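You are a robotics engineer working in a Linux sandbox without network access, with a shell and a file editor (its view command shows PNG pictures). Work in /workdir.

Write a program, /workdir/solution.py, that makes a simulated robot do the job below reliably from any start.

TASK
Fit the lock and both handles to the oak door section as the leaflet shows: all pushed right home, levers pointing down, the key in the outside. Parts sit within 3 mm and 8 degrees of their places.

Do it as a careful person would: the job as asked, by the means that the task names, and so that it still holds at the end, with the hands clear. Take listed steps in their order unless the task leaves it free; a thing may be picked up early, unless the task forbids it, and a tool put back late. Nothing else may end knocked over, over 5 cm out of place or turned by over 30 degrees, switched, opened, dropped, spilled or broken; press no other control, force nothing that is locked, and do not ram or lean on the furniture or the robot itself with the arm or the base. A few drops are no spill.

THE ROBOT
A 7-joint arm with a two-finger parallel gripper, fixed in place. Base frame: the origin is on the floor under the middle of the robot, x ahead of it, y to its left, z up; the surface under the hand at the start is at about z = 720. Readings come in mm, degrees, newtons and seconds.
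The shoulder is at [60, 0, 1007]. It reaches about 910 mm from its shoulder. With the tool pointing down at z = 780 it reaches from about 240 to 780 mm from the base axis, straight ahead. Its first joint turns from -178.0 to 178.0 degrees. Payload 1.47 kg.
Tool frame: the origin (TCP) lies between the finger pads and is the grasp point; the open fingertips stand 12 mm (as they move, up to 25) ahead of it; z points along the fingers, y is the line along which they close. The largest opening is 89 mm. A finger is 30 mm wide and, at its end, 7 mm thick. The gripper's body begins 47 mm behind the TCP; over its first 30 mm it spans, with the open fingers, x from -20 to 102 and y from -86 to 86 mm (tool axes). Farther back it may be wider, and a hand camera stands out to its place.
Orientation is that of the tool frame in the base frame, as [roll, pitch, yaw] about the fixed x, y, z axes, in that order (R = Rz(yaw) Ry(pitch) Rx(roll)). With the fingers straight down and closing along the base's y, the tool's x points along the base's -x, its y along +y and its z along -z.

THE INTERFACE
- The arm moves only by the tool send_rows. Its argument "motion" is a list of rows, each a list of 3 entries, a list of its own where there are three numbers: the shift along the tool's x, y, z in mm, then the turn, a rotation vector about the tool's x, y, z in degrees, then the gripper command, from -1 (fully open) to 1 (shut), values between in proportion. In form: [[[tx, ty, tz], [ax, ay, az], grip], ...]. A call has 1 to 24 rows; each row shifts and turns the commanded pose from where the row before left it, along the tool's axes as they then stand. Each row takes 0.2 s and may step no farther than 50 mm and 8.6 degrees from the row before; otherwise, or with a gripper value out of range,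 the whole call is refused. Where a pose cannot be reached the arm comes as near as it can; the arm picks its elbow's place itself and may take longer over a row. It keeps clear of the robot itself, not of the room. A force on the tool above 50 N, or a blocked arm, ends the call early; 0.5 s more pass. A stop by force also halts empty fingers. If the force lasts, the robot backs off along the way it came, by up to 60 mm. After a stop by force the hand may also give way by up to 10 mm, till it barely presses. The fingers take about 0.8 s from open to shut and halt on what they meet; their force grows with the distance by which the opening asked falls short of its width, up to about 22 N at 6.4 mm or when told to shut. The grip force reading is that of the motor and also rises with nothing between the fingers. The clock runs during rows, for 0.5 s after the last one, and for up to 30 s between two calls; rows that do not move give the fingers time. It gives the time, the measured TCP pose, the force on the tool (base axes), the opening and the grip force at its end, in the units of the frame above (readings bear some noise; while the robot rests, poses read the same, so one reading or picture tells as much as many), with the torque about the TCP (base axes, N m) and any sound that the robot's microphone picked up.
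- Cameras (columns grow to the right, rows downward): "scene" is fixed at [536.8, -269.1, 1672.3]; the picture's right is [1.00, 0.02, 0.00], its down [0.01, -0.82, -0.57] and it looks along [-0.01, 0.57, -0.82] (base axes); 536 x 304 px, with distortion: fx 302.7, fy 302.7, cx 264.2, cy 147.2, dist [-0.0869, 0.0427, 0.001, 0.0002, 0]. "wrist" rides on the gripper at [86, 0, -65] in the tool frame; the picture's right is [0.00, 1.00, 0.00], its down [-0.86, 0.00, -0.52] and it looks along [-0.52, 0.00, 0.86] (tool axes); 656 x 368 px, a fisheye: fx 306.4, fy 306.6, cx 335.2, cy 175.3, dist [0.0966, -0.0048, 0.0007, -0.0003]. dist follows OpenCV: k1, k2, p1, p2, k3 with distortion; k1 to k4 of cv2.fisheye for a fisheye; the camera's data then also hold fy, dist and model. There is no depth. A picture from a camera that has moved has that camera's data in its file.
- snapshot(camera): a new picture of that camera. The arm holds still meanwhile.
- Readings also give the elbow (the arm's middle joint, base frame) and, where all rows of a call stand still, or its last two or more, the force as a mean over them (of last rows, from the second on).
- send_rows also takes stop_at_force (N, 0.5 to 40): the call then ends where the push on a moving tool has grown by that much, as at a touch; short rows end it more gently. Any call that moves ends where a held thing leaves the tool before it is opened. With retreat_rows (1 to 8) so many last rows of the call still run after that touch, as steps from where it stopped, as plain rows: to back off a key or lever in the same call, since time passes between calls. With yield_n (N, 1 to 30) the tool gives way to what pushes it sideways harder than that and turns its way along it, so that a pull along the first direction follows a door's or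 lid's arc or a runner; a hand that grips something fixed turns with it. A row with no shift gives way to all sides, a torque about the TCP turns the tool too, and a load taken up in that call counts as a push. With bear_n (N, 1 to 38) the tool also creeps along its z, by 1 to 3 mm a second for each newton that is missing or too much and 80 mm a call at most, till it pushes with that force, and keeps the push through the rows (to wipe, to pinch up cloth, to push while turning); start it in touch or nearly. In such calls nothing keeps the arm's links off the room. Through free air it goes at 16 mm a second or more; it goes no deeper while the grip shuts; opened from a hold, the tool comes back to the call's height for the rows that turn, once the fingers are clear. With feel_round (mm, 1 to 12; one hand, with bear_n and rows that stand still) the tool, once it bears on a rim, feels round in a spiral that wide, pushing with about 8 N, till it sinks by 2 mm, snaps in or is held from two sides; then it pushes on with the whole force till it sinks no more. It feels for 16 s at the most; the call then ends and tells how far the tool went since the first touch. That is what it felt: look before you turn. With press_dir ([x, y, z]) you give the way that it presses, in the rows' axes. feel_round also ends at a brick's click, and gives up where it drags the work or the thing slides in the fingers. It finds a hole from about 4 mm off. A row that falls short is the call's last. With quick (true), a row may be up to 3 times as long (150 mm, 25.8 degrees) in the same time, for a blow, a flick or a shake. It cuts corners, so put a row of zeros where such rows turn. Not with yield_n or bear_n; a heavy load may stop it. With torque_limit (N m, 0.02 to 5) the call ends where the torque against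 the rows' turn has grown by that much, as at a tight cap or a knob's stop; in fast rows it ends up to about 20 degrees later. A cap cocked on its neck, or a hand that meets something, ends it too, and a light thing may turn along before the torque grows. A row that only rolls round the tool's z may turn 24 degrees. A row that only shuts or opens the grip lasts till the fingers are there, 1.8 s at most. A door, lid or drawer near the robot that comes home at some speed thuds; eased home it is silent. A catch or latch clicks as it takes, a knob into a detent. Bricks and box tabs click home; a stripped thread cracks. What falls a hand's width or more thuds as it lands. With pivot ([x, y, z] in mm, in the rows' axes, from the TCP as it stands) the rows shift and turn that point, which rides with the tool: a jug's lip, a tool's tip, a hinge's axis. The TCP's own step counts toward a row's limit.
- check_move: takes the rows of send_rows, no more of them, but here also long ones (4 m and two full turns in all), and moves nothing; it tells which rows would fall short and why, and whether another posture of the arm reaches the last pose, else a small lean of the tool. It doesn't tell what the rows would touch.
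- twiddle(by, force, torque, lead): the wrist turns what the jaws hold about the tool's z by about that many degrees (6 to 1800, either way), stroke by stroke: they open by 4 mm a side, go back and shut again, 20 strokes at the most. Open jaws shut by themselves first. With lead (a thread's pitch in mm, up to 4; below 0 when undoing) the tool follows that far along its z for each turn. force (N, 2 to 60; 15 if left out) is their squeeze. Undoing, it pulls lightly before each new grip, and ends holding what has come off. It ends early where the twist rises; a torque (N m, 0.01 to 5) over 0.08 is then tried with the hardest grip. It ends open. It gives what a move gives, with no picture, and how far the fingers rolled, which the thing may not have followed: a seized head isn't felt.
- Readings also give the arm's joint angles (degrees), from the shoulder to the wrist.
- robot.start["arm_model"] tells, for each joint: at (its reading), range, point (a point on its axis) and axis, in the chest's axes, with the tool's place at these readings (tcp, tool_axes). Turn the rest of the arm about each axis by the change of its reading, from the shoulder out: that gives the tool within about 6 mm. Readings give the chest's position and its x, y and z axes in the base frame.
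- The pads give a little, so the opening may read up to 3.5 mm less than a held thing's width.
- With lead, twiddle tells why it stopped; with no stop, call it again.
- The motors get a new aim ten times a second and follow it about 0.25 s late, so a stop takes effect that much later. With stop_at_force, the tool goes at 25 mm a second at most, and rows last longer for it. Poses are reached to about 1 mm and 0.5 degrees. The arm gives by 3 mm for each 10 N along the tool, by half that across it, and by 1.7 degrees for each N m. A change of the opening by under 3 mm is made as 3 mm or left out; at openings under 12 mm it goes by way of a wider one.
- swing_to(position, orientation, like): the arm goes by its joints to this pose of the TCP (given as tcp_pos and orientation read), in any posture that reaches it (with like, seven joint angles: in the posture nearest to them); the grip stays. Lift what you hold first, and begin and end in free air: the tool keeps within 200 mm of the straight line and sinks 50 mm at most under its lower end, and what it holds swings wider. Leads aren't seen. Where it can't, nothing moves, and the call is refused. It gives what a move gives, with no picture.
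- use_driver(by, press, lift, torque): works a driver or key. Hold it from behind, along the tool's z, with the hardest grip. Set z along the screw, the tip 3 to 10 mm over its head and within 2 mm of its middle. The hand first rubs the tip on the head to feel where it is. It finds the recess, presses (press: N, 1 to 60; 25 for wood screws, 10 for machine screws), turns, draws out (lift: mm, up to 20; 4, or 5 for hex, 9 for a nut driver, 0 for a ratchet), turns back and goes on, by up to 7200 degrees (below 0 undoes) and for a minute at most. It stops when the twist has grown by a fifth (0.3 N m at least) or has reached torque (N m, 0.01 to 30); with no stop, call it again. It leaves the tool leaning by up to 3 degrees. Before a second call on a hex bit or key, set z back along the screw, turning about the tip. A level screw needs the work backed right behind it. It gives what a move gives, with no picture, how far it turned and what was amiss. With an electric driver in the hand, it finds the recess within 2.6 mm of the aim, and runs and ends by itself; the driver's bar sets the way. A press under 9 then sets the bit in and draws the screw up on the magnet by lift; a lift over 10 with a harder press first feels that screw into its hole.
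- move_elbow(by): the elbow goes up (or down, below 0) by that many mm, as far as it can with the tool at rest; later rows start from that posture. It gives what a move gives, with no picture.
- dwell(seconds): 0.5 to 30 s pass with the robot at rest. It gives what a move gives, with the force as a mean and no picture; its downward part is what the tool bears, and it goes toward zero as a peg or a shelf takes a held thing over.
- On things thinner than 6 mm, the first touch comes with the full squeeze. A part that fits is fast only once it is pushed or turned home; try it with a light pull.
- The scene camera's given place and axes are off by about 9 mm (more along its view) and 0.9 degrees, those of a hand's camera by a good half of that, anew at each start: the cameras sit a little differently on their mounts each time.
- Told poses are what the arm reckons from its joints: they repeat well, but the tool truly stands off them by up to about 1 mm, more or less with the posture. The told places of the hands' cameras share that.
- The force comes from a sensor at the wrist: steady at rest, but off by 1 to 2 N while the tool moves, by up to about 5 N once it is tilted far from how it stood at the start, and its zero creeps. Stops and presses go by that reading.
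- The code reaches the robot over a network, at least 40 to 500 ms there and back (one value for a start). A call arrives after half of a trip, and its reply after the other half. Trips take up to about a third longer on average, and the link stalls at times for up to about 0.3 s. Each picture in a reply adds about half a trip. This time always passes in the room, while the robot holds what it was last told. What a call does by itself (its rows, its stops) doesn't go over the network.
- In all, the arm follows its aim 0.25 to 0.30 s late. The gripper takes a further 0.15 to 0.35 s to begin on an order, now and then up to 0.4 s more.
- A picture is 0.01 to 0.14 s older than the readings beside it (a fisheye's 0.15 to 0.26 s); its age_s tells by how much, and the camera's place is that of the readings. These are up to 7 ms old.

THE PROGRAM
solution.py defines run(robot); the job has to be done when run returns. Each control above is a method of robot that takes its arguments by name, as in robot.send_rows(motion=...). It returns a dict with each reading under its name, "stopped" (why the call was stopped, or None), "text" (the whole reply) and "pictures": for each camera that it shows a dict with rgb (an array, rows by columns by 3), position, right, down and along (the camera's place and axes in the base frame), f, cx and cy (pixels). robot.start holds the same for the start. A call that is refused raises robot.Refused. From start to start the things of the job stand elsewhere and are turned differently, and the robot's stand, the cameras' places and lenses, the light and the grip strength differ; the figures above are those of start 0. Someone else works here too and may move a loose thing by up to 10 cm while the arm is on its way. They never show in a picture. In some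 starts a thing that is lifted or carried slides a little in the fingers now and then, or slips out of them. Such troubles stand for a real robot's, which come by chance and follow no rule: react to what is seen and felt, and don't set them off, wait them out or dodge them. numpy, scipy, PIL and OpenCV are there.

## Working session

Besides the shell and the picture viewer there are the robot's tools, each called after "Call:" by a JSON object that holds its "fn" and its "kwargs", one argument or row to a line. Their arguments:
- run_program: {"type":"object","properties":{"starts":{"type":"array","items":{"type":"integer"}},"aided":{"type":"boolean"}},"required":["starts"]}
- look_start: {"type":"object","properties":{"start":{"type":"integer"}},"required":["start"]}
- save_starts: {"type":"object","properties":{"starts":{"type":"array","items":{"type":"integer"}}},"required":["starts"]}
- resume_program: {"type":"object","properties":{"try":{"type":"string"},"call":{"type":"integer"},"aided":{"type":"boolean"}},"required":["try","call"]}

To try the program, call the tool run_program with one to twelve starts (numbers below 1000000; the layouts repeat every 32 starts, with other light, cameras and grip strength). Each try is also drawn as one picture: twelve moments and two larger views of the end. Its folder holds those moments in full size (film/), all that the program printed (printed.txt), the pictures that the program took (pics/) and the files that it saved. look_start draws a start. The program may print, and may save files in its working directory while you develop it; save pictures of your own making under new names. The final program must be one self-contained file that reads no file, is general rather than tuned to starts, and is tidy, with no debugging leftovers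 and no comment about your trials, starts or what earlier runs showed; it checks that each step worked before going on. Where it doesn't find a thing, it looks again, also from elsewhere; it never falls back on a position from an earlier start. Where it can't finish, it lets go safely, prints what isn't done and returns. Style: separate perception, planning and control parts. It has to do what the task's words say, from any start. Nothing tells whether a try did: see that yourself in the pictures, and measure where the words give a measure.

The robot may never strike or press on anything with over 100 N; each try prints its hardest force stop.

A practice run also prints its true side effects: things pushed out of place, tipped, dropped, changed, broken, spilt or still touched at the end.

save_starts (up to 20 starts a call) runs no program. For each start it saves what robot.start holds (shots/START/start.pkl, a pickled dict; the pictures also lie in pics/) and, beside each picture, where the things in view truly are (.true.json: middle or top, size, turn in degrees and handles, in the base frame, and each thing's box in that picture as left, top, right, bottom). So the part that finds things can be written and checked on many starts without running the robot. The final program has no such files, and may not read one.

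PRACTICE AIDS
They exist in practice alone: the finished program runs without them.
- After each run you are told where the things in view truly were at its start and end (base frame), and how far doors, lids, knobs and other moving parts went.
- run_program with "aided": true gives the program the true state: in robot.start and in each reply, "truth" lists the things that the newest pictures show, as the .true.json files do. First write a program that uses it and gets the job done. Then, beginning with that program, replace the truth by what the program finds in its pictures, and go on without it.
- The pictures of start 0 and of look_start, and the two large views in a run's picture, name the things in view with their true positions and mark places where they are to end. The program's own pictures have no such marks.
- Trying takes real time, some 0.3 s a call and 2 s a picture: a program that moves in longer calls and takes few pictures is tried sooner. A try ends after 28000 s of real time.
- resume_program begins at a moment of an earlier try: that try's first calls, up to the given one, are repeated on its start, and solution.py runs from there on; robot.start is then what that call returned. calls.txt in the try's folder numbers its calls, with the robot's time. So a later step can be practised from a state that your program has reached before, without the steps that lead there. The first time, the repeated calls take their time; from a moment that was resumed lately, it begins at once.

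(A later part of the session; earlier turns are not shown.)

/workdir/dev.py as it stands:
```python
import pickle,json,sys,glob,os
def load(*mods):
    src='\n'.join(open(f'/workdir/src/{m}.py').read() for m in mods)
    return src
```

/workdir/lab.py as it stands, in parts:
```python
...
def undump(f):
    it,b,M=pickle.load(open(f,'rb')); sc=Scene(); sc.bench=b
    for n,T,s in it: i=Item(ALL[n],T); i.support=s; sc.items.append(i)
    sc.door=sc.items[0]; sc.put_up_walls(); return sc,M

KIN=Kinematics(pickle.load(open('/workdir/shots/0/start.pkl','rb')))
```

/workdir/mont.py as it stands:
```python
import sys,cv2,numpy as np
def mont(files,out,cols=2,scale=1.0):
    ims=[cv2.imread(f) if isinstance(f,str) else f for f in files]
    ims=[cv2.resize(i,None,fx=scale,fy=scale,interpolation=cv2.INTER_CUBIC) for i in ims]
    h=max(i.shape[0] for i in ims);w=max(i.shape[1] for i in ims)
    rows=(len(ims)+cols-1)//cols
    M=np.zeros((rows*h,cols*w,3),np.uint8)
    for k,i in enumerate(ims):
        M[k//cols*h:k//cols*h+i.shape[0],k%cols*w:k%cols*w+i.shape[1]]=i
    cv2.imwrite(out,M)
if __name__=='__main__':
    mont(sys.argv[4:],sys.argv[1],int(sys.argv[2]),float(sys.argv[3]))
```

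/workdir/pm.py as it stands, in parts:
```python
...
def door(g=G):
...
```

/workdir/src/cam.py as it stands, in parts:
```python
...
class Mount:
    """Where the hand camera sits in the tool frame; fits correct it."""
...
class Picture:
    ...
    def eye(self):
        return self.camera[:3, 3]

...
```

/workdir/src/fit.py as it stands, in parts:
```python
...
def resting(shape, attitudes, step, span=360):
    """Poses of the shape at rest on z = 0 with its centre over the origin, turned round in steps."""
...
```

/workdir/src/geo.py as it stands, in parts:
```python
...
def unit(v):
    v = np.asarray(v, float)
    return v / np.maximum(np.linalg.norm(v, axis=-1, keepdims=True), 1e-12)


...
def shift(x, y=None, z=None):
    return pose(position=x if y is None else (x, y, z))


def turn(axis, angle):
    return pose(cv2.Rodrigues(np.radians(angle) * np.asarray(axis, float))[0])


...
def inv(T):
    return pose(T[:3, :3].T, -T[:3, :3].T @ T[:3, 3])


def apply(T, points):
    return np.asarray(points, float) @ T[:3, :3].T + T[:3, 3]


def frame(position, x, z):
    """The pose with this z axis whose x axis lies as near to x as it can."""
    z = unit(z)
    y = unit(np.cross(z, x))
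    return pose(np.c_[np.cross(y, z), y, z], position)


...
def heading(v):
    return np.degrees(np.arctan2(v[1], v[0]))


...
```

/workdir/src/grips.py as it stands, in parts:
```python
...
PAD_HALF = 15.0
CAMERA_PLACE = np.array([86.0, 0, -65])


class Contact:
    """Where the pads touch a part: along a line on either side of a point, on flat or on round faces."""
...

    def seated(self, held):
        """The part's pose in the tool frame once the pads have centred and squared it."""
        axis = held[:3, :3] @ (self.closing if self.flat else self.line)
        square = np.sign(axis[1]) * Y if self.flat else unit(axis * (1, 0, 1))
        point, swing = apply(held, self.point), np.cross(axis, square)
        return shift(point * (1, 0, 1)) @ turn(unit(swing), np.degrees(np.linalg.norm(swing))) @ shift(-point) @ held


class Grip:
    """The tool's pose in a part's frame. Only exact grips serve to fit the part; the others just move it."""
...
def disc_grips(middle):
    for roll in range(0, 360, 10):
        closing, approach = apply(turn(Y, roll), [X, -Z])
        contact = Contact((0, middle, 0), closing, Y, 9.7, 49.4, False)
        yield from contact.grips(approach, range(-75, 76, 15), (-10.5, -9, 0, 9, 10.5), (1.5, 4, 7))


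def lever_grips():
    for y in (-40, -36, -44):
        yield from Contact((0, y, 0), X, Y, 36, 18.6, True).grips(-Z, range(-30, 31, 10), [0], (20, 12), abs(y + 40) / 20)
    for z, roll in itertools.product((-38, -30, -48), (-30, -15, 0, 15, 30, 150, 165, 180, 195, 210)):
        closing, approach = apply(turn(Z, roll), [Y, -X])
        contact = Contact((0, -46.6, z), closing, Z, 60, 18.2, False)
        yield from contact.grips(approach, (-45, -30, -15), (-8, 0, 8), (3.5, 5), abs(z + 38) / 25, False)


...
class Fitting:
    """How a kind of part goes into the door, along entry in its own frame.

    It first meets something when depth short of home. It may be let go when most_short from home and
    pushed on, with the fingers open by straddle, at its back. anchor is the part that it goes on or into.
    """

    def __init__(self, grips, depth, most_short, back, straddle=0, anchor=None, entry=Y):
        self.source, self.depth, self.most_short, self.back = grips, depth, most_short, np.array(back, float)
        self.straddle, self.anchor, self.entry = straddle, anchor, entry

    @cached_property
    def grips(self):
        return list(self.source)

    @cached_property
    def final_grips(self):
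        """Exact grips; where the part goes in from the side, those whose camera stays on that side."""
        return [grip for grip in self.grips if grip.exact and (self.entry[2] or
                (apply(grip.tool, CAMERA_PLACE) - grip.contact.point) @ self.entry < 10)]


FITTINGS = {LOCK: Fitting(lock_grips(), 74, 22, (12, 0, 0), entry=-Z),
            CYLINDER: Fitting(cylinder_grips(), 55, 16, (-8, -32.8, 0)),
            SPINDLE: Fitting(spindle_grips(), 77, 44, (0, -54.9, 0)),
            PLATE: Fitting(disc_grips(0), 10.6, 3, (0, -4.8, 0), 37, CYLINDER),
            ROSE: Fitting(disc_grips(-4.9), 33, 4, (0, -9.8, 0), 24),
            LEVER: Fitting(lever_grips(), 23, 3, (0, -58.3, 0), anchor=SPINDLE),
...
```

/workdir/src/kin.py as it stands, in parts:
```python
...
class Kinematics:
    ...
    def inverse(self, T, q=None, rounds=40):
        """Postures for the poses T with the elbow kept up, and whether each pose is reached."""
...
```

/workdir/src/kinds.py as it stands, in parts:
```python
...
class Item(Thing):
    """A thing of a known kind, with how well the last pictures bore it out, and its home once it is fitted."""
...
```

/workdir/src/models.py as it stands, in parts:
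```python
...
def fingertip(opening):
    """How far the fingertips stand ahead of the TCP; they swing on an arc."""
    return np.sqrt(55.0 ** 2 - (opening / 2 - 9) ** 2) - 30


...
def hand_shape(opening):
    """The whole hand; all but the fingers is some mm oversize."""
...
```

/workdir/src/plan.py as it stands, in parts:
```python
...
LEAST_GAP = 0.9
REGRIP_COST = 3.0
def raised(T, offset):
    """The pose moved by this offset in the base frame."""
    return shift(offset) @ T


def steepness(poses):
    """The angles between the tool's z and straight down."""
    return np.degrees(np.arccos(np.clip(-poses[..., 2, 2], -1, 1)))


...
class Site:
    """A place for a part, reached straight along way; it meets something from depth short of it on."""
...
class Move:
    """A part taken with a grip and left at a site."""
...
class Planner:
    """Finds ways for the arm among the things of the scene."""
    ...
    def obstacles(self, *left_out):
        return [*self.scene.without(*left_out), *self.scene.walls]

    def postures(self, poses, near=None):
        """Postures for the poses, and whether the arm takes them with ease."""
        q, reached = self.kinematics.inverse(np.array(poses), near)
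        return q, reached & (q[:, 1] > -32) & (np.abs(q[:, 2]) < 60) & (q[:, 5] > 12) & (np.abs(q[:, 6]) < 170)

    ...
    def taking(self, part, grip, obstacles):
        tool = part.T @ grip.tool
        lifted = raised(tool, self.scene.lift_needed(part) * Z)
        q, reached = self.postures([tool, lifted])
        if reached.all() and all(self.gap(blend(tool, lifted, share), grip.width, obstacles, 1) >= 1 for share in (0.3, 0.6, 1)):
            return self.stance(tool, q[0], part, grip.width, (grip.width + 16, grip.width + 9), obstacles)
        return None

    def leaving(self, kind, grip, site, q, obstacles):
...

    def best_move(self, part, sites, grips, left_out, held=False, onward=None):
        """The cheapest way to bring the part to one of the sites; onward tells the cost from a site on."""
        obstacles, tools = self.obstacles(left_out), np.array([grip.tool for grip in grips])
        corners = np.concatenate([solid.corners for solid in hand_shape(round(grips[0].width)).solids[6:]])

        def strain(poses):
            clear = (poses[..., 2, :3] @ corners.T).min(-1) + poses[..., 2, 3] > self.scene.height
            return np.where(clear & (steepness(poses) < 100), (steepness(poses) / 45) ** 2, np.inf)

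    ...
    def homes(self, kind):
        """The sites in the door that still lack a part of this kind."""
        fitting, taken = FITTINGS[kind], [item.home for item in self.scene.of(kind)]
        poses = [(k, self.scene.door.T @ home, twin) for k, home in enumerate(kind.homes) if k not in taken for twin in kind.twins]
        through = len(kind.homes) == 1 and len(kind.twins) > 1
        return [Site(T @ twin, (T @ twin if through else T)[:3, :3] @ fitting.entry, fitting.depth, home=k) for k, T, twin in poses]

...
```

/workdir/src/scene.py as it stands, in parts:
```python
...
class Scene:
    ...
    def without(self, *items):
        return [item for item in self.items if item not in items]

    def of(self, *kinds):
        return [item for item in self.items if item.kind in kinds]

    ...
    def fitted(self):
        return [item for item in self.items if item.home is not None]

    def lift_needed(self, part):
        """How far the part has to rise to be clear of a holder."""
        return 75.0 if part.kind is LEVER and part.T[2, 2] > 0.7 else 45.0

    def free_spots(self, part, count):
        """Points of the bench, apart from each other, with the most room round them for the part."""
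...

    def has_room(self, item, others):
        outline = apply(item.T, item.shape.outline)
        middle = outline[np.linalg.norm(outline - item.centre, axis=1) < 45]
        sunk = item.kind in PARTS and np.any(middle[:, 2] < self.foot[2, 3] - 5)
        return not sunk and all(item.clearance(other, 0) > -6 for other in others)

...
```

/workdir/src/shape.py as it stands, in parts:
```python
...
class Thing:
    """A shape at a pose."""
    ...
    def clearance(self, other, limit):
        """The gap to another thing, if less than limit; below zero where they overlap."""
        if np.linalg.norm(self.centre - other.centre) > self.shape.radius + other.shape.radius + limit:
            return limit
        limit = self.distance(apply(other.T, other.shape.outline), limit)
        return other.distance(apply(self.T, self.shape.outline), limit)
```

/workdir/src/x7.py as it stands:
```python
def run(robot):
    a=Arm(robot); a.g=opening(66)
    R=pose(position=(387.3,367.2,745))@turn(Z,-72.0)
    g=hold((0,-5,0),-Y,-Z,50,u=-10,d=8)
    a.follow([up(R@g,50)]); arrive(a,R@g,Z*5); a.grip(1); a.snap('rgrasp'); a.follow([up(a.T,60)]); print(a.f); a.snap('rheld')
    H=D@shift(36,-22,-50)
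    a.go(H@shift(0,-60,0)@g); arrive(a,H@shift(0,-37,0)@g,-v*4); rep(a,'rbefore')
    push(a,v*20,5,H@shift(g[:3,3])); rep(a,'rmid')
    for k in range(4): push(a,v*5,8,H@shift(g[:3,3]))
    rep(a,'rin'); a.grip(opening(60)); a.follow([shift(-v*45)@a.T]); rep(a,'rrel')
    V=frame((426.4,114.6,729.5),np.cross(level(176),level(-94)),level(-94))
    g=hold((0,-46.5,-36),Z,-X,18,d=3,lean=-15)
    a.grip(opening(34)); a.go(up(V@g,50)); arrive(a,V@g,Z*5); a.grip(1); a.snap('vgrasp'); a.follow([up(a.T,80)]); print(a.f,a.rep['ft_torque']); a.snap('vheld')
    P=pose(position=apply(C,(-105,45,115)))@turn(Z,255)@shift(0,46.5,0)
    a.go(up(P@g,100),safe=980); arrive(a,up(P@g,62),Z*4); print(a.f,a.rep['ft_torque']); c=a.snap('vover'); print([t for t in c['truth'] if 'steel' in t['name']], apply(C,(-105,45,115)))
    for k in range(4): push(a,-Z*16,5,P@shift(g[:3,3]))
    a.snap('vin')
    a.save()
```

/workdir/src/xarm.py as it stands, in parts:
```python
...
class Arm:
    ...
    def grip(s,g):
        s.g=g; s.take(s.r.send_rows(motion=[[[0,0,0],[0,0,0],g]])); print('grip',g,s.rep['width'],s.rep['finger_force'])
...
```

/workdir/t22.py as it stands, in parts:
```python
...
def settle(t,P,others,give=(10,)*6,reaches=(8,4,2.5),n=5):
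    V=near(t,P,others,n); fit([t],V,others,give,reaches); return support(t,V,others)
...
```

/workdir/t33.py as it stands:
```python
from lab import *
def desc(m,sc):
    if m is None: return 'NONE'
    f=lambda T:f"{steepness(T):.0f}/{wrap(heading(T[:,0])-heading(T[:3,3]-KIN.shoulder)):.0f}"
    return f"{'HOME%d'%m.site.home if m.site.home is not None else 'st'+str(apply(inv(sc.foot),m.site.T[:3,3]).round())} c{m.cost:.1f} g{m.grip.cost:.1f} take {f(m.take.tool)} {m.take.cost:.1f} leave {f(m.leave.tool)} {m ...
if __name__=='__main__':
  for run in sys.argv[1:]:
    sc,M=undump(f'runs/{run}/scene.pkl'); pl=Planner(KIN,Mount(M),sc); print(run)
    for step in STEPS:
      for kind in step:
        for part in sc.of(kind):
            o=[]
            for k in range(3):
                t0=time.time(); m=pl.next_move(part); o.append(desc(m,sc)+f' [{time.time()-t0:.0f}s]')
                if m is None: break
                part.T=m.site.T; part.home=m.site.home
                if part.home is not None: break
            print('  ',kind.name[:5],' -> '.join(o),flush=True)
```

View /workdir/start0/pics/000_scene.png

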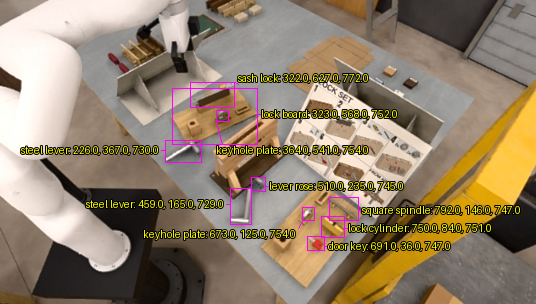

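```bash
cd /workdir && export OMP_NUM_THREADS=1; cat > t34.py <<'EOF'
from lab import *
for run in sys.argv[1:]:
    sc,M=undump(f'runs/{run}/scene.pkl'); pl=Planner(KIN,Mount(M),sc); print(run,'door',sc.door.T[:3,3].round(),round(heading(sc.door.T[:,0])))
    for part in sc.of(LEVER,ROSE,KEY,SPINDLE):
        L=inv(sc.foot)@part.T
        r=np.linalg.norm((part.centre-KIN.shoulder)[:2])
        near=sorted((round(float(part.clearance(o,80))),o.kind.name[:6]) for o in sc.without(part))[:2]
        print(f'   {part.kind.name[:6]:7s} c{apply(inv(sc.foot),part.centre).round()} r{r:.0f} y{L[:3,1].round(2)} z{L[:3,2].round(2)} s{part.support:.2f}',near)
EOF
python3 t34.py 020_start0 020_start2 020_start11 020_start1 020_start5 020_start21 020_start23 020_start25 019_start3
```

```text
020_start0 door [477. 329. 910.] 45
   spindl  c[  94. -353.   25.] r748 y[-0.06  1.    0.01] z[-0.12 -0.01  0.99] s0.68 [(-4, 'cylind'), (45, 'leafle')]
   key     c[ -56. -358.   27.] r631 y[-0.06  1.   -0.  ] z[0.05 0.   1.  ] s0.77 [(0, 'cylind'), (41, 'keyhol')]
   lever   c[-129. -103.   10.] r431 y[-0.66  0.75  0.  ] z[-0.75 -0.66  0.  ] s0.52 [(4, 'door'), (16, 'rose')]
   lever   c[-150.  205.    9.] r403 y[-0.12 -0.97 -0.21] z[ 0.99 -0.14  0.07] s0.44 [(1, 'lock b'), (62, 'rose')]
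   rose    c[-35.  90.  25.] r493 y[ 0.9  -0.44  0.02] z[-0.01 -0.06 -1.  ] s0.53 [(6, 'door'), (75, 'lever')]
   rose    c[-42. -89.  25.] r509 y[-0.94 -0.33 -0.02] z[ 0.17 -0.53  0.83] s0.53 [(1, 'door'), (15, 'lever')]
020_start2 door [301. 505. 910.] 45
   spindl  c[  76. -360.   27.] r628 y[-0.    1.    0.02] z[-0.13 -0.02  0.99] s0.71 [(-3, 'cylind'), (53, 'cylind')]
   key     c[ -74. -357.   27.] r484 y[-0.    1.    0.01] z[ 0.04 -0.01  1.  ] s0.77 [(0, 'cylind'), (41, 'keyhol')]
   lever   c[-16. -65.  19.] r526 y[-0.59  0.81  0.06] z[-0.8  -0.57 -0.17] s0.59 [(1, 'door'), (80, 'cylind')]
   lever   c[-93. 108.   9.] r525 y[ 0.31 -0.95 -0.07] z[0.95 0.31 0.02] s0.47 [(19, 'lock b'), (25, 'door')]
   rose    c[158. 238.  10.] r807 y[-0.  0.  1.] z[-0.91  0.41 -0.  ] s0.64 [(17, 'lock b'), (80, 'cylind')]
   rose    c[-158. -164.   25.] r370 y[-0.97 -0.24  0.  ] z[ 0.02 -0.08 -1.  ] s0.51 [(46, 'cylind'), (63, 'door')]
020_start11 door [ 470. -105.  910.] 0
   spindl  c[  52. -324.   26.] r631 y[-0.05  1.    0.02] z[ 0.   -0.02  1.  ] s0.61 [(-3, 'cylind'), (54, 'cylind')]
   key     c[ -99. -329.   26.] r534 y[-0.09  1.   -0.  ] z[-0.03 -0.   -1.  ] s0.70 [(-1, 'cylind'), (40, 'keyhol')]
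   lever   c[-124. -109.   10.] r358 y[-0.12  0.99 -0.  ] z[-0.99 -0.12  0.01] s0.52 [(37, 'door'), (67, 'cylind')]
   lever   c[-166.  111.   16.] r244 y[-0.43 -0.88  0.21] z[ 0.9  -0.44  0.01] s0.47 [(2, 'door'), (27, 'lock b')]
   rose    c[  64. -175.   24.] r551 y[1.   0.09 0.01] z[-0.01 -0.03  1.  ] s0.60 [(6, 'cylind'), (67, 'spindl')]
   rose    c[ 61. 160.  23.] r475 y[-1.   -0.05 -0.04] z[-0.06  0.42  0.91] s0.58 [(3, 'lock b'), (48, 'keyhol')]
020_start1 door [372. 435. 910.] 45
   lever   c[-148.  219.   71.] r488 y[-0.02 -1.   -0.01] z[-0.03 -0.01  1.  ] s0.55 [(-14, 'lock b'), (80, 'cylind')]
   spindl  c[  71. -222.   26.] r615 y[-0.15  0.99  0.02] z[-0.03 -0.02  1.  ] s0.67 [(-3, 'cylind'), (54, 'cylind')]
   key     c[ -79. -242.   27.] r475 y[-0.15  0.99 -0.02] z[0.08 0.03 1.  ] s0.75 [(0, 'cylind'), (40, 'keyhol')]
   lever   c[-220. -114.   14.] r310 y[-0.16 -0.97  0.19] z[ 0.99 -0.16  0.04] s0.58 [(1, 'cylind'), (29, 'door')]
   rose    c[-26. 401.  12.] r701 y[-0.11  0.48 -0.87] z[-0.57  0.69  0.45] s0.82 [(5, 'lock b'), (16, 'leafle')]
   rose    c[ 37. 100.  24.] r596 y[-0.73  0.69 -0.02] z[-0.01  0.01  1.  ] s0.56 [(9, 'door'), (49, 'lock b')]
020_start5 door [512. 363. 910.] 45
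   spindl  c[  81. -309.   24.] r755 y[0.12 0.99 0.01] z[-0.12  0.01  0.99] s0.63 [(-3, 'cylind'), (54, 'cylind')]
   key     c[ -68. -286.   27.] r617 y[0.11 0.99 0.01] z[ 0.04 -0.01  1.  ] s0.78 [(0, 'cylind'), (41, 'keyhol')]
   lever   c[-34. 168.  14.] r553 y[ 1.   -0.04 -0.05] z[0.04 0.99 0.09] s0.63 [(0, 'lock b'), (12, 'keyhol')]
   lever   c[-211. -176.   13.] r436 y[-0.12 -0.99 -0.04] z[ 0.98 -0.13  0.12] s0.52 [(1, 'cylind'), (37, 'rose')]
   rose    c[-28. 426.  13.] r658 y[ 0.   -0.09  1.  ] z[ 0.34 -0.93 -0.09] s0.66 [(2, 'leafle'), (19, 'lock b')]
   rose    c[-172.  -89.   25.] r432 y[-0.98  0.19 -0.  ] z[-0.01 -0.01  1.  ] s0.48 [(20, 'door'), (35, 'lever')]
020_start21 door [470. -55. 910.] 0
   spindl  c[  87. -304.   25.] r613 y[-0.03  1.    0.01] z[-0.15 -0.02  0.99] s0.63 [(-3, 'cylind'), (54, 'cylind')]
   key     c[ -64. -306.   26.] r500 y[-0.04  1.   -0.  ] z[0.07 0.   1.  ] s0.75 [(-1, 'cylind'), (41, 'keyhol')]
   lever   c[-90. 149.  15.] r334 y[0.89 0.45 0.01] z[-0.45  0.89  0.04] s0.54 [(0, 'lock b'), (14, 'door')]
   lever   c[-145. -161.   14.] r342 y[ 0.95 -0.33  0.  ] z[ 0.33  0.94 -0.09] s0.47 [(1, 'cylind'), (28, 'door')]
   rose    c[-179. -288.   32.] r414 y[-0.98  0.2  -0.  ] z[-0.    0.02  1.  ] s0.51 [(-1, 'cylind'), (47, 'lever')]
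   rose    c[181. 276.  23.] r631 y[ 0.99 -0.07  0.11] z[ 0.09 -0.27 -0.96] s0.35 [(31, 'lock b'), (80, 'cylind')]
020_start23 door [443. 365. 910.] 45
   spindl  c[  89. -270.   28.] r679 y[0.04 1.   0.02] z[-0.13 -0.02  0.99] s0.64 [(-3, 'cylind'), (53, 'cylind')]
   key     c[ -61. -261.   27.] r542 y[0.04 1.   0.06] z[-0.01 -0.06  1.  ] s0.71 [(-1, 'cylind'), (40, 'keyhol')]
   lever   c[ -78. -104.   19.] r466 y[ 0.78 -0.63 -0.08] z[0.63 0.78 0.02] s0.50 [(0, 'door'), (2, 'cylind')]
   lever   c[-126.  118.   11.] r417 y[-0.08 -1.    0.02] z[ 1.   -0.08 -0.03] s0.41 [(7, 'rose'), (18, 'door')]
   rose    c[  -9. -136.   24.] r540 y[ 0.46 -0.89 -0.01] z[ 0.01 -0.    1.  ] s0.59 [(1, 'cylind'), (24, 'keyhol')]
   rose    c[-76. 166.  11.] r478 y[ 0.13 -0.49 -0.86] z[ 0.24 -0.83  0.5 ] s0.56 [(7, 'lever'), (16, 'lock b')]
020_start25 door [ 470. -155.  910.] 0
   spindl  c[  89. -343.   27.] r705 y[-0.04  1.    0.02] z[-0.13 -0.03  0.99] s0.69 [(-4, 'cylind'), (54, 'cylind')]
   key     c[ -62. -344.   27.] r609 y[-0.04  1.    0.  ] z[ 0.07 -0.    1.  ] s0.75 [(-1, 'cylind'), (41, 'keyhol')]
   lever   c[ -90. -169.   14.] r456 y[1.   0.08 0.03] z[-0.08  0.99 -0.07] s0.53 [(0, 'cylind'), (32, 'rose')]
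   lever   c[-191.  113.    8.] r223 y[ 0.28 -0.96 -0.03] z[ 0.96  0.28 -0.02] s0.49 [(18, 'lock b'), (32, 'door')]
   rose    c[ -41. -187.   11.] r504 y[0.06 0.04 1.  ] z[ 0.56 -0.83  0.01] s0.70 [(14, 'cylind'), (32, 'lever')]
   rose    c[170. 243.  23.] r587 y[ 0.62  0.79 -0.  ] z[ 0.01 -0.01 -1.  ] s0.48 [(22, 'lock b'), (80, 'cylind')]
019_start3 door [470. -56. 910.] 0
   spindl  c[  93. -338.   25.] r639 y[-0.02  1.    0.01] z[-0.13 -0.01  0.99] s0.70 [(-4, 'cylind'), (54, 'cylind')]
   key     c[ -58. -337.   27.] r527 y[-0.02  1.    0.  ] z[ 0.07 -0.    1.  ] s0.80 [(0, 'cylind'), (41, 'keyhol')]
   lever   c[-192.  109.   10.] r225 y[-0.77 -0.64  0.  ] z[ 0.64 -0.77 -0.01] s0.52 [(6, 'door'), (61, 'lock b')]
   lever   c[-105. -180.   14.] r385 y[-1.    0.06 -0.03] z[-0.06 -0.99  0.11] s0.52 [(1, 'cylind'), (51, 'door')]
   rose    c[-98. 188.  10.] r340 y[ 0.01 -0.    1.  ] z[-0.39 -0.92  0.  ] s0.68 [(12, 'lock b'), (70, 'lever')]
   rose    c[-205. -167.   25.] r303 y[-1.    0.09 -0.01] z[ 0.   -0.06 -1.  ] s0.57 [(30, 'cylind'), (61, 'lever')]
```

```bash
cd /workdir && export OMP_NUM_THREADS=1; cat > t35.py <<'EOF'
from lab import *
from collections import Counter
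def prep(sc,kind):
    for step in STEPS:
        if kind in step: return
        for k in step:
            for h,p in enumerate(sc.of(k)): p.T=sc.door.T@k.homes[h]; p.home=h
def why(pl,part,grip,obst):
    tool=part.T@grip.tool
    if steepness(tool)>100: return 'steep'
    hand=Thing(hand_shape(round(grip.width)),tool)
    z=apply(tool,hand.shape.outline)[:,2].min()-pl.scene.height
    if z<LEAST_GAP: return 'bench'
    lifted=raised(tool,pl.scene.lift_needed(part)*Z)
    q,ok=pl.postures([tool,lifted])
    if not ok.all():
        q2,r=KIN.inverse(np.array([tool,lifted])); 
        return 'ik' if not r.all() else 'ease'
    for o in obst+[pl.body]:
        if hand.clearance(o,2)<LEAST_GAP: return 'hit '+getattr(getattr(o,'kind',None),'name','wall/body')
    if pl.gap(tool,grip.width,obst,2,q[0])<LEAST_GAP: return 'arm'
    return 'OK' if pl.taking(part,grip,obst) else 'stance'
if __name__=='__main__':
  kind={'lever':LEVER,'rose':ROSE,'key':KEY,'spindle':SPINDLE}[sys.argv[1]]
  for run in sys.argv[2:]:
    sc,M=undump(f'runs/{run}/scene.pkl'); pl=Planner(KIN,Mount(M),sc); prep(sc,kind)
    for part in sc.of(kind):
        c=Counter(why(pl,part,g,pl.obstacles(part)) for g in FITTINGS[kind].grips); del c['steep']
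        print(run[4:],apply(inv(sc.foot),part.centre).round(),dict(c),flush=True)
EOF
python3 t35.py lever 020_start0 020_start2 020_start11 020_start1 020_start5 020_start21 020_start23 020_start25 019_start3; python3 t35.py key 020_start11;  python3 t35.py spindle 020_start5;
```

```text
start0 [-129. -103.   10.] {'bench': 456, 'OK': 18}
start0 [-150.  205.    9.] {'bench': 366, 'OK': 44, 'stance': 12, 'hit lock board': 32, 'ik': 20}
start2 [-16. -65.  19.] {'bench': 375, 'OK': 21, 'hit spindle': 11, 'ease': 20, 'ik': 2, 'hit door': 2, 'stance': 7}
start2 [-93. 108.   9.] {'bench': 440, 'OK': 13, 'stance': 10, 'ease': 11}
start11 [-124. -109.   10.] {'bench': 450, 'OK': 22, 'stance': 2}
start11 [-166.  111.   16.] {'bench': 416, 'OK': 29, 'hit door': 12, 'ik': 8, 'stance': 9}
start1 [-148.  219.   71.] {'OK': 210, 'stance': 253, 'hit lock board': 90, 'bench': 135, 'ik': 118, 'ease': 47, 'arm': 11}
start1 [-220. -114.   14.] {'bench': 448, 'arm': 6, 'OK': 4, 'ik': 10, 'hit cylinder board': 6}
start5 [-34. 168.  14.] {'bench': 281, 'OK': 64, 'ik': 15, 'hit lock board': 91, 'stance': 23}
start5 [-211. -176.   13.] {'bench': 285, 'stance': 14, 'ik': 36, 'hit cylinder board': 86, 'OK': 53}
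start21 [-90. 149.  15.] {'bench': 320, 'ik': 15, 'hit lock board': 59, 'ease': 30, 'OK': 38, 'stance': 12}
start21 [-145. -161.   14.] {'bench': 442, 'hit door': 17, 'ease': 2, 'OK': 9, 'arm': 3, 'stance': 1}
start23 [ -78. -104.   19.] {'bench': 213, 'ik': 24, 'hit door': 226, 'OK': 3, 'arm': 5, 'hit keyhole plate': 2, 'stance': 1}
start23 [-126.  118.   11.] {'bench': 460, 'OK': 14}
start25 [ -90. -169.   14.] {'bench': 432, 'ease': 28, 'hit door': 9, 'OK': 2, 'stance': 3}
start25 [-191.  113.    8.] {'bench': 474}
start3 [-192.  109.   10.] {'bench': 460, 'hit door': 10, 'arm': 1, 'OK': 3}
start3 [-105. -180.   14.] {'bench': 278, 'OK': 84, 'stance': 19, 'hit cylinder board': 62, 'ik': 31}
start11 [ -99. -329.   26.] {'hit wall/body': 8, 'OK': 48}
start5 [  81. -309.   24.] {'OK': 10, 'hit cylinder board': 2, 'ik': 16, 'bench': 56}
```

```bash
cd /workdir && export OMP_NUM_THREADS=1; cat > t36.py <<'EOF'
from t35 import *
for run in sys.argv[1:]:
    sc,M=undump(f'runs/{run}/scene.pkl'); pl=Planner(KIN,Mount(M),sc); prep(sc,ROSE)
    for part in sc.of(ROSE):
        if part.T[2,1]>0.9:
            gs=FITTINGS[ROSE].grips
            res=[(why(pl,part,g,pl.obstacles(part)),int(round(steepness(part.T@g.tool)/15)*15)) for g in gs]
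            print(run,len(gs),(inv(sc.foot)@part.T)[2].round(2),sorted(Counter(r for r in res if r[0] not in('steep',)).items()),flush=True)
EOF
python3 t36.py 020_start2 020_start5 020_start25 019_start3
```

```text
020_start2 8640 [-0.    1.   -0.    8.49] [(('bench', 15), 988), (('bench', 30), 720), (('bench', 45), 720), (('bench', 60), 720), (('bench', 75), 720), (('bench', 90), 720), (('ik', 15), 92)]
020_start5 8640 [ 0.03  1.   -0.09 11.35] [(('OK', 15), 29), (('arm', 15), 1), (('bench', 15), 934), (('bench', 30), 720), (('bench', 45), 720), (('bench', 60), 720), (('bench', 75), 720), (('bench', 90), 720), (('bench', 105), 80), (('ease', 15), 3), (('hit leaflet', 15), 72), (('ik', 15), 3), (('stance', 15), 38)]
020_start25 8640 [-0.07  1.    0.01  9.38] [(('OK', 15), 16), (('bench', 15), 1056), (('bench', 30), 720), (('bench', 45), 720), (('bench', 60), 720), (('bench', 75), 720), (('bench', 90), 720), (('hit cylinder board', 15), 8)]
019_start3 8640 [-0.01  1.    0.    8.87] [(('OK', 15), 24), (('bench', 15), 988), (('bench', 30), 720), (('bench', 45), 720), (('bench', 60), 720), (('bench', 75), 720), (('bench', 90), 720), (('ease', 15), 30), (('hit lock board', 15), 34), (('ik', 15), 4)]
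```

```bash
cd /workdir && export OMP_NUM_THREADS=1; cat > t37.py <<'EOF'
from t35 import *
sc,M=undump(f'runs/020_start5/scene.pkl'); pl=Planner(KIN,Mount(M),sc); prep(sc,SPINDLE)
p=sc.of(CYLINDER)[0]; p.T=sc.door.T@CYLINDER.homes[0]; p.home=0
part=sc.of(SPINDLE)[0]; ob=pl.obstacles(part)
for g in FITTINGS[SPINDLE].grips:
    w=why(pl,part,g,ob)
    if w in('OK','ik','hit cylinder board'):
        T=part.T@g.tool; o=[]
        for s in pl.homes(SPINDLE):
            E=s.T@g.tool
            if steepness(E)<50:
                q,ok=pl.postures([E]); l=pl.leaving(SPINDLE,g,s,q[0],ob); o.append((bool(ok[0]),l and round(l.short)))
        print(w,round(steepness(T)),round(heading(T[:,0])),g.tool[:3,3].round(1),g in FITTINGS[SPINDLE].final_grips,o)
EOF
python3 t37.py
```

```text
OK 33 124 [ 0.  12.1 18.7] False [(True, None), (True, None)]
OK 33 -56 [ 0.  12.1 18.7] True [(True, None), (True, None)]
hit cylinder board 33 124 [ 0.   9.7 14.9] False [(True, None), (True, None)]
hit cylinder board 33 -56 [ 0.   9.7 14.9] True [(True, None), (True, None)]
OK 22 125 [ 0.   8.3 20.6] False [(True, None), (True, None)]
OK 22 -55 [ 0.   8.3 20.6] True [(True, None), (True, None)]
OK 22 125 [ 0.   6.7 16.5] False [(True, None), (True, None)]
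OK 22 -55 [ 0.   6.7 16.5] True [(True, None), (True, None)]
OK 12 127 [ 0.   4.2 21.9] False [(True, None), (True, None)]
OK 12 -53 [ 0.   4.2 21.9] True [(True, None), (True, None)]
OK 12 127 [ 0.   3.4 17.4] False [(True, None), (True, None)]
OK 12 -53 [ 0.   3.4 17.4] True [(True, None), (True, None)]
ik 7 128 [ 0.   0.  22.3] False [(True, 39), (True, 39)]
ik 7 -52 [ 0.   0.  22.3] True [(True, 39), (True, 39)]
ik 7 128 [ 0.   0.  17.8] False [(True, None), (True, None)]
ik 7 -52 [ 0.   0.  17.8] True [(True, None), (True, None)]
ik 13 129 [ 0.  -4.2 21.9] False [(True, 39), (True, 39)]
ik 13 -51 [ 0.  -4.2 21.9] True [(True, 39), (True, 39)]
ik 13 129 [ 0.  -3.4 17.4] False [(True, 40), (True, 40)]
ik 13 -51 [ 0.  -3.4 17.4] True [(True, 40), (True, 40)]
ik 23 131 [ 0.  -8.3 20.6] False [(True, 39), (True, 39)]
ik 23 -49 [ 0.  -8.3 20.6] True [(True, 39), (True, 39)]
ik 23 131 [ 0.  -6.7 16.5] False [(True, 41), (True, 41)]
ik 23 -49 [ 0.  -6.7 16.5] True [(True, 41), (True, 41)]
ik 34 132 [  0.  -12.1  18.7] False [(True, 38), (True, 38)]
ik 34 -48 [  0.  -12.1  18.7] True [(True, 38), (True, 38)]
ik 34 132 [ 0.  -9.7 14.9] False [(True, 40), (True, 40)]
ik 34 -48 [ 0.  -9.7 14.9] True [(True, 40), (True, 40)]
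```

```bash
cd /workdir && export OMP_NUM_THREADS=1; cp src/plan.py src/old_plan.py; cp src/grips.py src/old_grips.py; python3 - <<'EOF'
import re
s=open('src/grips.py').read()
s=s.replace('''CAMERA_PLACE = np.array([86.0, 0, -65])
''','')
s=s.replace('''    def seated(self, held):''','''    def corner_grips(self, approach, leans, dip, cost=0.0, exact=True):
        """Leaning grips for a part that lies flat: the pads' lowest corner goes no deeper than dip."""
        for lean in leans:
            ahead = apply(turn(self.closing, lean), approach)
            side = unit(np.cross(self.closing, ahead))
            corner = dip * approach + np.sign(lean) * np.cross(self.closing, approach) * -1.2
            place = self.point + corner - np.sign(side @ approach) * PAD_HALF * side - fingertip(self.width) * ahead
            for sign in (1, -1):
                yield Grip(self, frame(place, sign * side, ahead), cost + abs(lean) / 60, exact)

    def seated(self, held):''')
s=s.replace('''        yield from contact.grips(approach, range(-75, 76, 15), (-10.5, -9, 0, 9, 10.5), (1.5, 4, 7))
''','''        yield from contact.grips(approach, range(-60, 61, 15), (-9, 0, 9), (4, 7))
        for face in (Y, -Y):
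            yield from contact.grips(face, [0], [0], [3.6], exact=False)
            yield from contact.corner_grips(face, (-36, -30, -24, -15, 15, 24, 30, 36), 3.6, 0.5)
''')
s=s.replace('''    for z, roll in itertools.product((-38, -30, -48), (-30, -15, 0, 15, 30, 150, 165, 180, 195, 210)):
        closing, approach = apply(turn(Z, roll), [Y, -X])
        contact = Contact((0, -46.6, z), closing, Z, 60, 18.2, False)
        yield from contact.grips(approach, (-45, -30, -15), (-8, 0, 8), (3.5, 5), abs(z + 38) / 25, False)
''','''    for z, face, roll in itertools.product((-40, -32, -50, -62), (0, 180), (0, -8, 8, -16, 16, -28, 28)):
        closing, approach = apply(turn(Z, face + roll), [Y, -X])
        contact, cost = Contact((0, -46.6, z), closing, Z, 60, 18.2, False), abs(z + 40) / 20 + abs(roll) / 40
        yield from contact.grips(approach, [0], [0], (6, 4), cost, False)
        for dip in (7.6, 6.2):
            yield from contact.corner_grips(approach, (-45, -38, -31, -24, -15, 15), dip, cost + (7.6 - dip) / 3, False)
''')
a=s.index('    @cached_property\n    def final_grips'); b=s.index('FITTINGS = ')
s=s[:a].rstrip()+'\n\n\n'+s[b:]
open('src/grips.py','w').write(s)

s=open('src/plan.py').read()
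a=s.index('    def best_move(')
s=s[:a]+'''    def strain(self, tools, width):
        """The cost of these tool poses, by their steepness; endless where the hand would dip into the bench."""
        corners = np.concatenate([solid.corners for solid in hand_shape(round(width)).solids])
        clear = (tools[..., 2, :3] @ corners.T).min(-1) + tools[..., 2, 3] > self.scene.height + LEAST_GAP / 2
        return np.where(clear & (steepness(tools) < 100), (steepness(tools) / 45) ** 2, np.inf)

    def pairs(self, part, sites, grips, held):
        """Yield (least cost, site, grip, posture at the site) for all that the arm reaches, the cheapest first."""
        tools, width = np.array([grip.tool for grip in grips]), min(grip.width for grip in grips)
        costs = np.array([grip.cost for grip in grips]) + (0 if held else self.strain(part.T @ tools, width))
        usable, taken = np.flatnonzero(np.isfinite(costs)), {}
        ends = np.array([site.T @ tools[usable] for site in sites])
        costs = np.array([costs[usable] + site.cost + self.strain(poses, width) for site, poses in zip(sites, ends)])
        costs[np.einsum("sgij,j,si->sg", ends[..., :3, :3], self.mount.T[:3, 3], [site.way for site in sites]) > 20] = np.inf
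        order = np.transpose(np.unravel_index(np.argsort(costs, None)[:np.isfinite(costs).sum()], costs.shape))
        while len(order):
            new = [k for k in set(order[:100, 1]) if k not in taken]
            if new:
                taken.update(zip(new, held | self.postures(part.T @ tools[usable[new]])[1]))
                order = order[[taken.get(k, True) for k in order[:, 1]]]
                continue
            batch, order = order[:100], order[100:]
            for (s, k), q, reached in zip(batch, *self.postures(ends[batch[:, 0], batch[:, 1]])):
                if reached:
                    yield costs[s, k], sites[s], grips[usable[k]], q

    def best_move(self, part, sites, grips, left_out, held=False, onward=None, most=np.inf):
        """The cheapest way to bring the part to one of the sites; onward tells the cost from a site on."""
        obstacles = self.obstacles(left_out)
        take = lru_cache(None)(lambda grip: None if held else self.taking(part, grip, obstacles))
        best, rests, patience = None, {}, 600
        for cost, site, grip, q in self.pairs(part, sites, grips, held) if sites and grips else ():
            if cost + min(rests.values(), default=0) * (best is not None) > most or patience <= 0:
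                break
            if (held or take(grip)) and np.isfinite(rests.get(site, 0)):
                leave = self.leaving(part.kind, grip, site, q, obstacles)
                patience -= 1 if best is None else 20
                if leave is not None:
                    if site not in rests:
                        rests[site], patience = onward(site) if onward else 0, patience - 30 * bool(onward)
                    cost += leave.cost + (0 if held else take(grip).cost) + rests[site]
                    if cost < most:
                        best, most = Move(grip, take(grip), site, leave, cost), cost
        return best

    def homes(self, kind):
        """The sites in the door that still lack a part of this kind."""
        fitting, taken = FITTINGS[kind], [item.home for item in self.scene.of(kind)]
        ways = (1, -1) if kind in (CYLINDER, SPINDLE) else (1,)
        poses = [(k, self.scene.door.T @ home) for k, home in enumerate(kind.homes) if k not in taken]
        return [Site(T @ twin, way * T[:3, :3] @ fitting.entry, fitting.depth, home=k)
                for k, T in poses for twin in kind.twins for way in ways]

    def vacant(self, part, sites):
        others = [other for other in self.scene.without(part) if other.kind in PARTS + LEAFLETS]
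        return [site for site in sites if all(Thing(part.shape, site.T).clearance(other, 6) >= 6 for other in others)]

    def bench_sites(self, part, attitudes, cost=0.0):
        poses = resting(part.shape, attitudes, 30)
        return self.vacant(part, [Site(shift(spot) @ T, cost=cost) for spot in self.scene.free_spots(part, 3) for T in poses])

    def stations(self, part):
        """Sites where the part can be set down to be taken anew, this time as it has to be held."""
        kind, sites = part.kind, []
        if kind not in (LOCK, LEVER):
            return self.bench_sites(part, [(kind.attitudes[0] if kind is CYLINDER else np.eye(4)) @ twin for twin in kind.twins[:4]])
        for board in self.scene.of(*BOARDS):
            sites += [Site(board.T @ T, depth=58 if kind is LEVER else 28) for T in board.kind.holders.get(kind, ())]
        if kind is LOCK and not self.scene.fitted():
            sites += [Site(self.scene.door.T @ shift(0, 0, 6.5) @ turn(Z, a) @ turn(X, b) @ shift(0, 0, 35), cost=1.0)
                      for a in (0, 180) for b in (-90, 90)]
        return self.vacant(part, sites)

    def open_sites(self, part):
        """Sites where the part would lie as it does now, but with room all round."""
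        return self.bench_sites(part, [max(part.kind.attitudes, key=lambda attitude: attitude[2, :3] @ part.T[2, :3])])

    def next_move(self, part, grip=None, stops=2, at=None):
        """The part's next move on its way into the door, with so many stops at most; None if there is none.

        grip is the one in which it is held by now; at is a pose to plan from instead of its own.
        """
        held, start = grip is not None, part if at is None else Item(part.kind, at)
        grips = [grip] if held else FITTINGS[part.kind].grips
        move = self.best_move(start, self.homes(part.kind), [grip for grip in grips if grip.exact], part, held)
        for later, sites in enumerate((self.stations, self.open_sites)[:stops]):
            def onward(site):
                rest = self.next_move(part, None, later, site.T)
                return np.inf if rest is None else rest.cost + REGRIP_COST

            if move is None or move.cost > (later + 1) * (REGRIP_COST + 2):
                most = np.inf if move is None else move.cost
                move = self.best_move(start, sites(start if later else part), grips, part, held, onward, most) or move
        return move
'''
s=s.replace('''    def open_sites(self, part):
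        """Sites where the part would lie as it does now, but with room all round."""
        return self.bench_sites(part, [max(part.kind.attitudes, key=lambda attitude: attitude[2, :3] @ part.T[2, :3])])''','''    def open_sites(self, part):
        """Sites where the part would lie as it does now, but with room all round."""
        return self.bench_sites(part, [max(part.kind.attitudes, key=lambda attitude: attitude[2, :3] @ part.T[2, :3])])''')
s=s.replace("sites(start if later else part)","sites(part)")
open('src/plan.py','w').write(s)

s=open('src/scene.py').read()
s=s.replace('''    def has_room(self, item, others):''','''    def settle(self, part):
        """Put a part that is seen to all but touch the bench right onto it."""
        gap = apply(part.T, part.shape.outline)[:, 2].min() - self.height
        if part.home is None and -5 < gap < 2:
            part.T = shift(0, 0, -gap) @ part.T

    def has_room(self, item, others):''')
open('src/scene.py','w').write(s)
s=open('t33.py').read()
s=s.replace("print(run)\n","print(run); [sc.settle(p) for p in sc.of(*PARTS)]\n").replace("for k in range(3):","for k in range(4):")
s=s.replace("print('  ',kind","(len(o)>1 or m is None or m.cost>3.1 or time.time()-t0>5) and print('  ',kind")
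open('t33.py','w').write(s)
EOF
(python3 t33.py 020_start11 020_start1 020_start5 020_start2 > o1.txt 2>&1 &) ; timeout 560 python3 t33.py 020_start21 020_start23 020_start25 019_start3 020_start0 > o2.txt 2>&1; cat o1.txt o2.txt
```

```text
020_start11
   lock NONE [0s]
   lever st[-126. -269.  123.] c6.7 g1.0 take 37/-131 0.7 leave 52/137 0.0 sh0 [2s] -> HOME0 c0.0 g0.0 take 0/-136 0.0 leave 0/-68 0.0 sh0 [0s]
   lever st[-126. -269.  123.] c8.9 g1.4 take 33/-37 1.4 leave 59/137 0.8 sh0 [2s] -> HOME1 c0.0 g0.0 take 0/-136 0.0 leave 0/94 0.0 sh0 [0s]
   key NONE [1s]
020_start1
   keyho st[ -50. -400.   25.] c4.8 g0.0 take 2/-73 0.0 leave 0/48 0.0 sh0 [9s] -> HOME1 c1.8 g0.0 take 0/-131 0.0 leave 0/76 1.8 sh3 [1s]
   rose HOME1 c3.8 g1.0 take 6/-108 0.0 leave 60/59 1.0 sh1 [3s]
   rose st[ -49. -399.   25.] c5.6 g0.0 take 16/118 0.8 leave 15/-101 0.0 sh0 [18s] -> HOME0 c1.6 g0.0 take 0/77 0.0 leave 0/-95 1.6 sh3 [1s]
   lever st[-111. -173.  123.] c7.7 g1.5 take 37/-16 0.9 leave 52/115 0.3 sh0 [2s] -> HOME1 c0.0 g0.0 take 0/-158 0.0 leave 0/74 0.0 sh0 [0s]
020_start5
   rose st[-120.  140.   10.] c16.3 g0.8 take 18/-63 1.2 leave 15/-15 1.0 sh0 [68s] -> st[ 21. 140.  25.] c10.0 g1.1 take 36/125 1.0 leave 54/-23 1.0 sh0 [131s] -> HOME0 c1.8 g0.0 take 0/-22 0.2 leave 0/-81 1.6 sh3 [1s]
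   lever st[-94. 214. 123.] c7.2 g0.9 take 26/76 0.4 leave 59/24 0.8 sh0 [2s] -> HOME0 c0.0 g0.0 take 0/114 0.0 leave 0/-78 0.0 sh0 [0s]
   lever st[-83. 235. 123.] c6.5 g1.2 take 31/18 0.5 leave 52/47 0.0 sh0 [2s] -> HOME1 c0.0 g0.0 take 0/144 0.0 leave 0/89 0.0 sh0 [0s]
020_start21
   lock NONE [0s]
   rose st[210. 131.  25.] c5.0 g0.0 take 9/-135 0.3 leave 10/-97 0.0 sh0 [15s] -> HOME0 c1.6 g0.0 take 0/82 0.0 leave 0/-78 1.6 sh3 [0s]
   lever st[ -91. -247.  123.] c7.7 g0.1 take 2/99 0.4 leave 90/-147 0.2 sh0 [3s] -> HOME0 c0.0 g0.0 take 0/-147 0.0 leave 0/-74 0.0 sh0 [0s]
   lever st[279. 193.   9.] c10.6 g0.1 take 5/-71 0.0 leave 0/-99 0.3 sh0 [20s] -> st[-125. -191.  123.] c7.3 g1.0 take 38/80 1.2 leave 52/-148 0.0 sh0 [1s] -> HOME1 c0.0 g0.0 take 0/-57 0.0 leave 0/88 0.0 sh0 [0s]
020_start23
   rose st[-191. -411.   25.] c4.6 g0.0 take 0/-48 0.0 leave 0/98 0.0 sh0 [14s] -> HOME0 c1.6 g0.0 take 0/-82 0.0 leave 0/-85 1.6 sh3 [0s]
   rose HOME1 c3.4 g0.6 take 30/87 0.0 leave 30/86 2.0 sh4 [2s]
   lever NONE [12s]
   lever st[-74. 290. 123.] c7.6 g0.9 take 32/-21 0.6 leave 59/113 0.8 sh0 [1s] -> HOME0 c0.0 g0.0 take 0/-160 0.0 leave 0/-81 0.0 sh0 [0s]
020_start25
   rose st[220. 120.  10.] c15.5 g0.6 take 4/-83 1.1 leave 0/-157 1.0 sh0 [27s] -> st[221. 119.  25.] c9.7 g1.1 take 36/93 1.0 leave 54/-28 0.9 sh0 [9s] -> HOME0 c1.6 g0.0 take 0/-26 0.0 leave 0/-67 1.6 sh3 [0s]
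   lever st[231. 227.   9.] c10.4 g0.1 take 4/-39 0.0 leave 0/81 0.2 sh0 [23s] -> st[-120. -319.  124.] c7.1 g1.0 take 38/-98 1.1 leave 52/76 0.0 sh0 [1s] -> HOME0 c0.0 g0.0 take 0/164 0.0 leave 0/-63 0.0 sh0 [0s]
   lever st[-101.  200.  123.] c8.8 g1.6 take 33/28 1.0 leave 59/58 0.8 sh0 [2s] -> HOME1 c0.1 g0.0 take 10/137 0.0 leave 10/101 0.0 sh0 [0s]
019_start3
   rose st[230.  80.  10.] c15.6 g0.6 take 1/-146 1.2 leave 0/-42 1.1 sh0 [75s] -> st[ 21. 139.  25.] c9.8 g1.1 take 36/148 1.1 leave 54/-43 0.9 sh0 [17s] -> HOME1 c1.6 g0.0 take 0/-40 0.0 leave 0/92 1.6 sh3 [1s]
   lever st[299. 260.   9.] c10.6 g0.1 take 0/117 0.2 leave 0/-72 0.2 sh0 [24s] -> st[-128. -313.  123.] c7.2 g1.0 take 38/107 1.1 leave 52/52 0.0 sh0 [2s] -> HOME0 c0.0 g0.0 take 0/140 0.0 leave 0/-74 0.0 sh0 [0s]
   lever st[-116.  227.  122.] c6.7 g1.4 take 34/-65 0.3 leave 52/-74 0.0 sh0 [3s] -> HOME1 c0.0 g0.0 take 0/36 0.0 leave 0/88 0.0 sh0 [0s]
020_start0
   rose HOME0 c3.5 g0.2 take 34/36 1.1 leave 0/-80 1.6 sh3 [2s]
   lever st[-11. 236. 123.] c7.2 g1.0 take 38/-112 1.1 leave 52/41 0.0 sh0 [2s] -> HOME0 c0.0 g0.0 take 0/130 0.0 leave 0/-77 0.0 sh0 [0s]
   lever st[-11. 236. 123.] c6.3 g1.0 take 36/-19 0.3 leave 52/41 0.0 sh0 [1s] -> HOME1 c0.0 g0.0 take 0/130 0.0 leave 0/89 0.0 sh0 [0s]
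```

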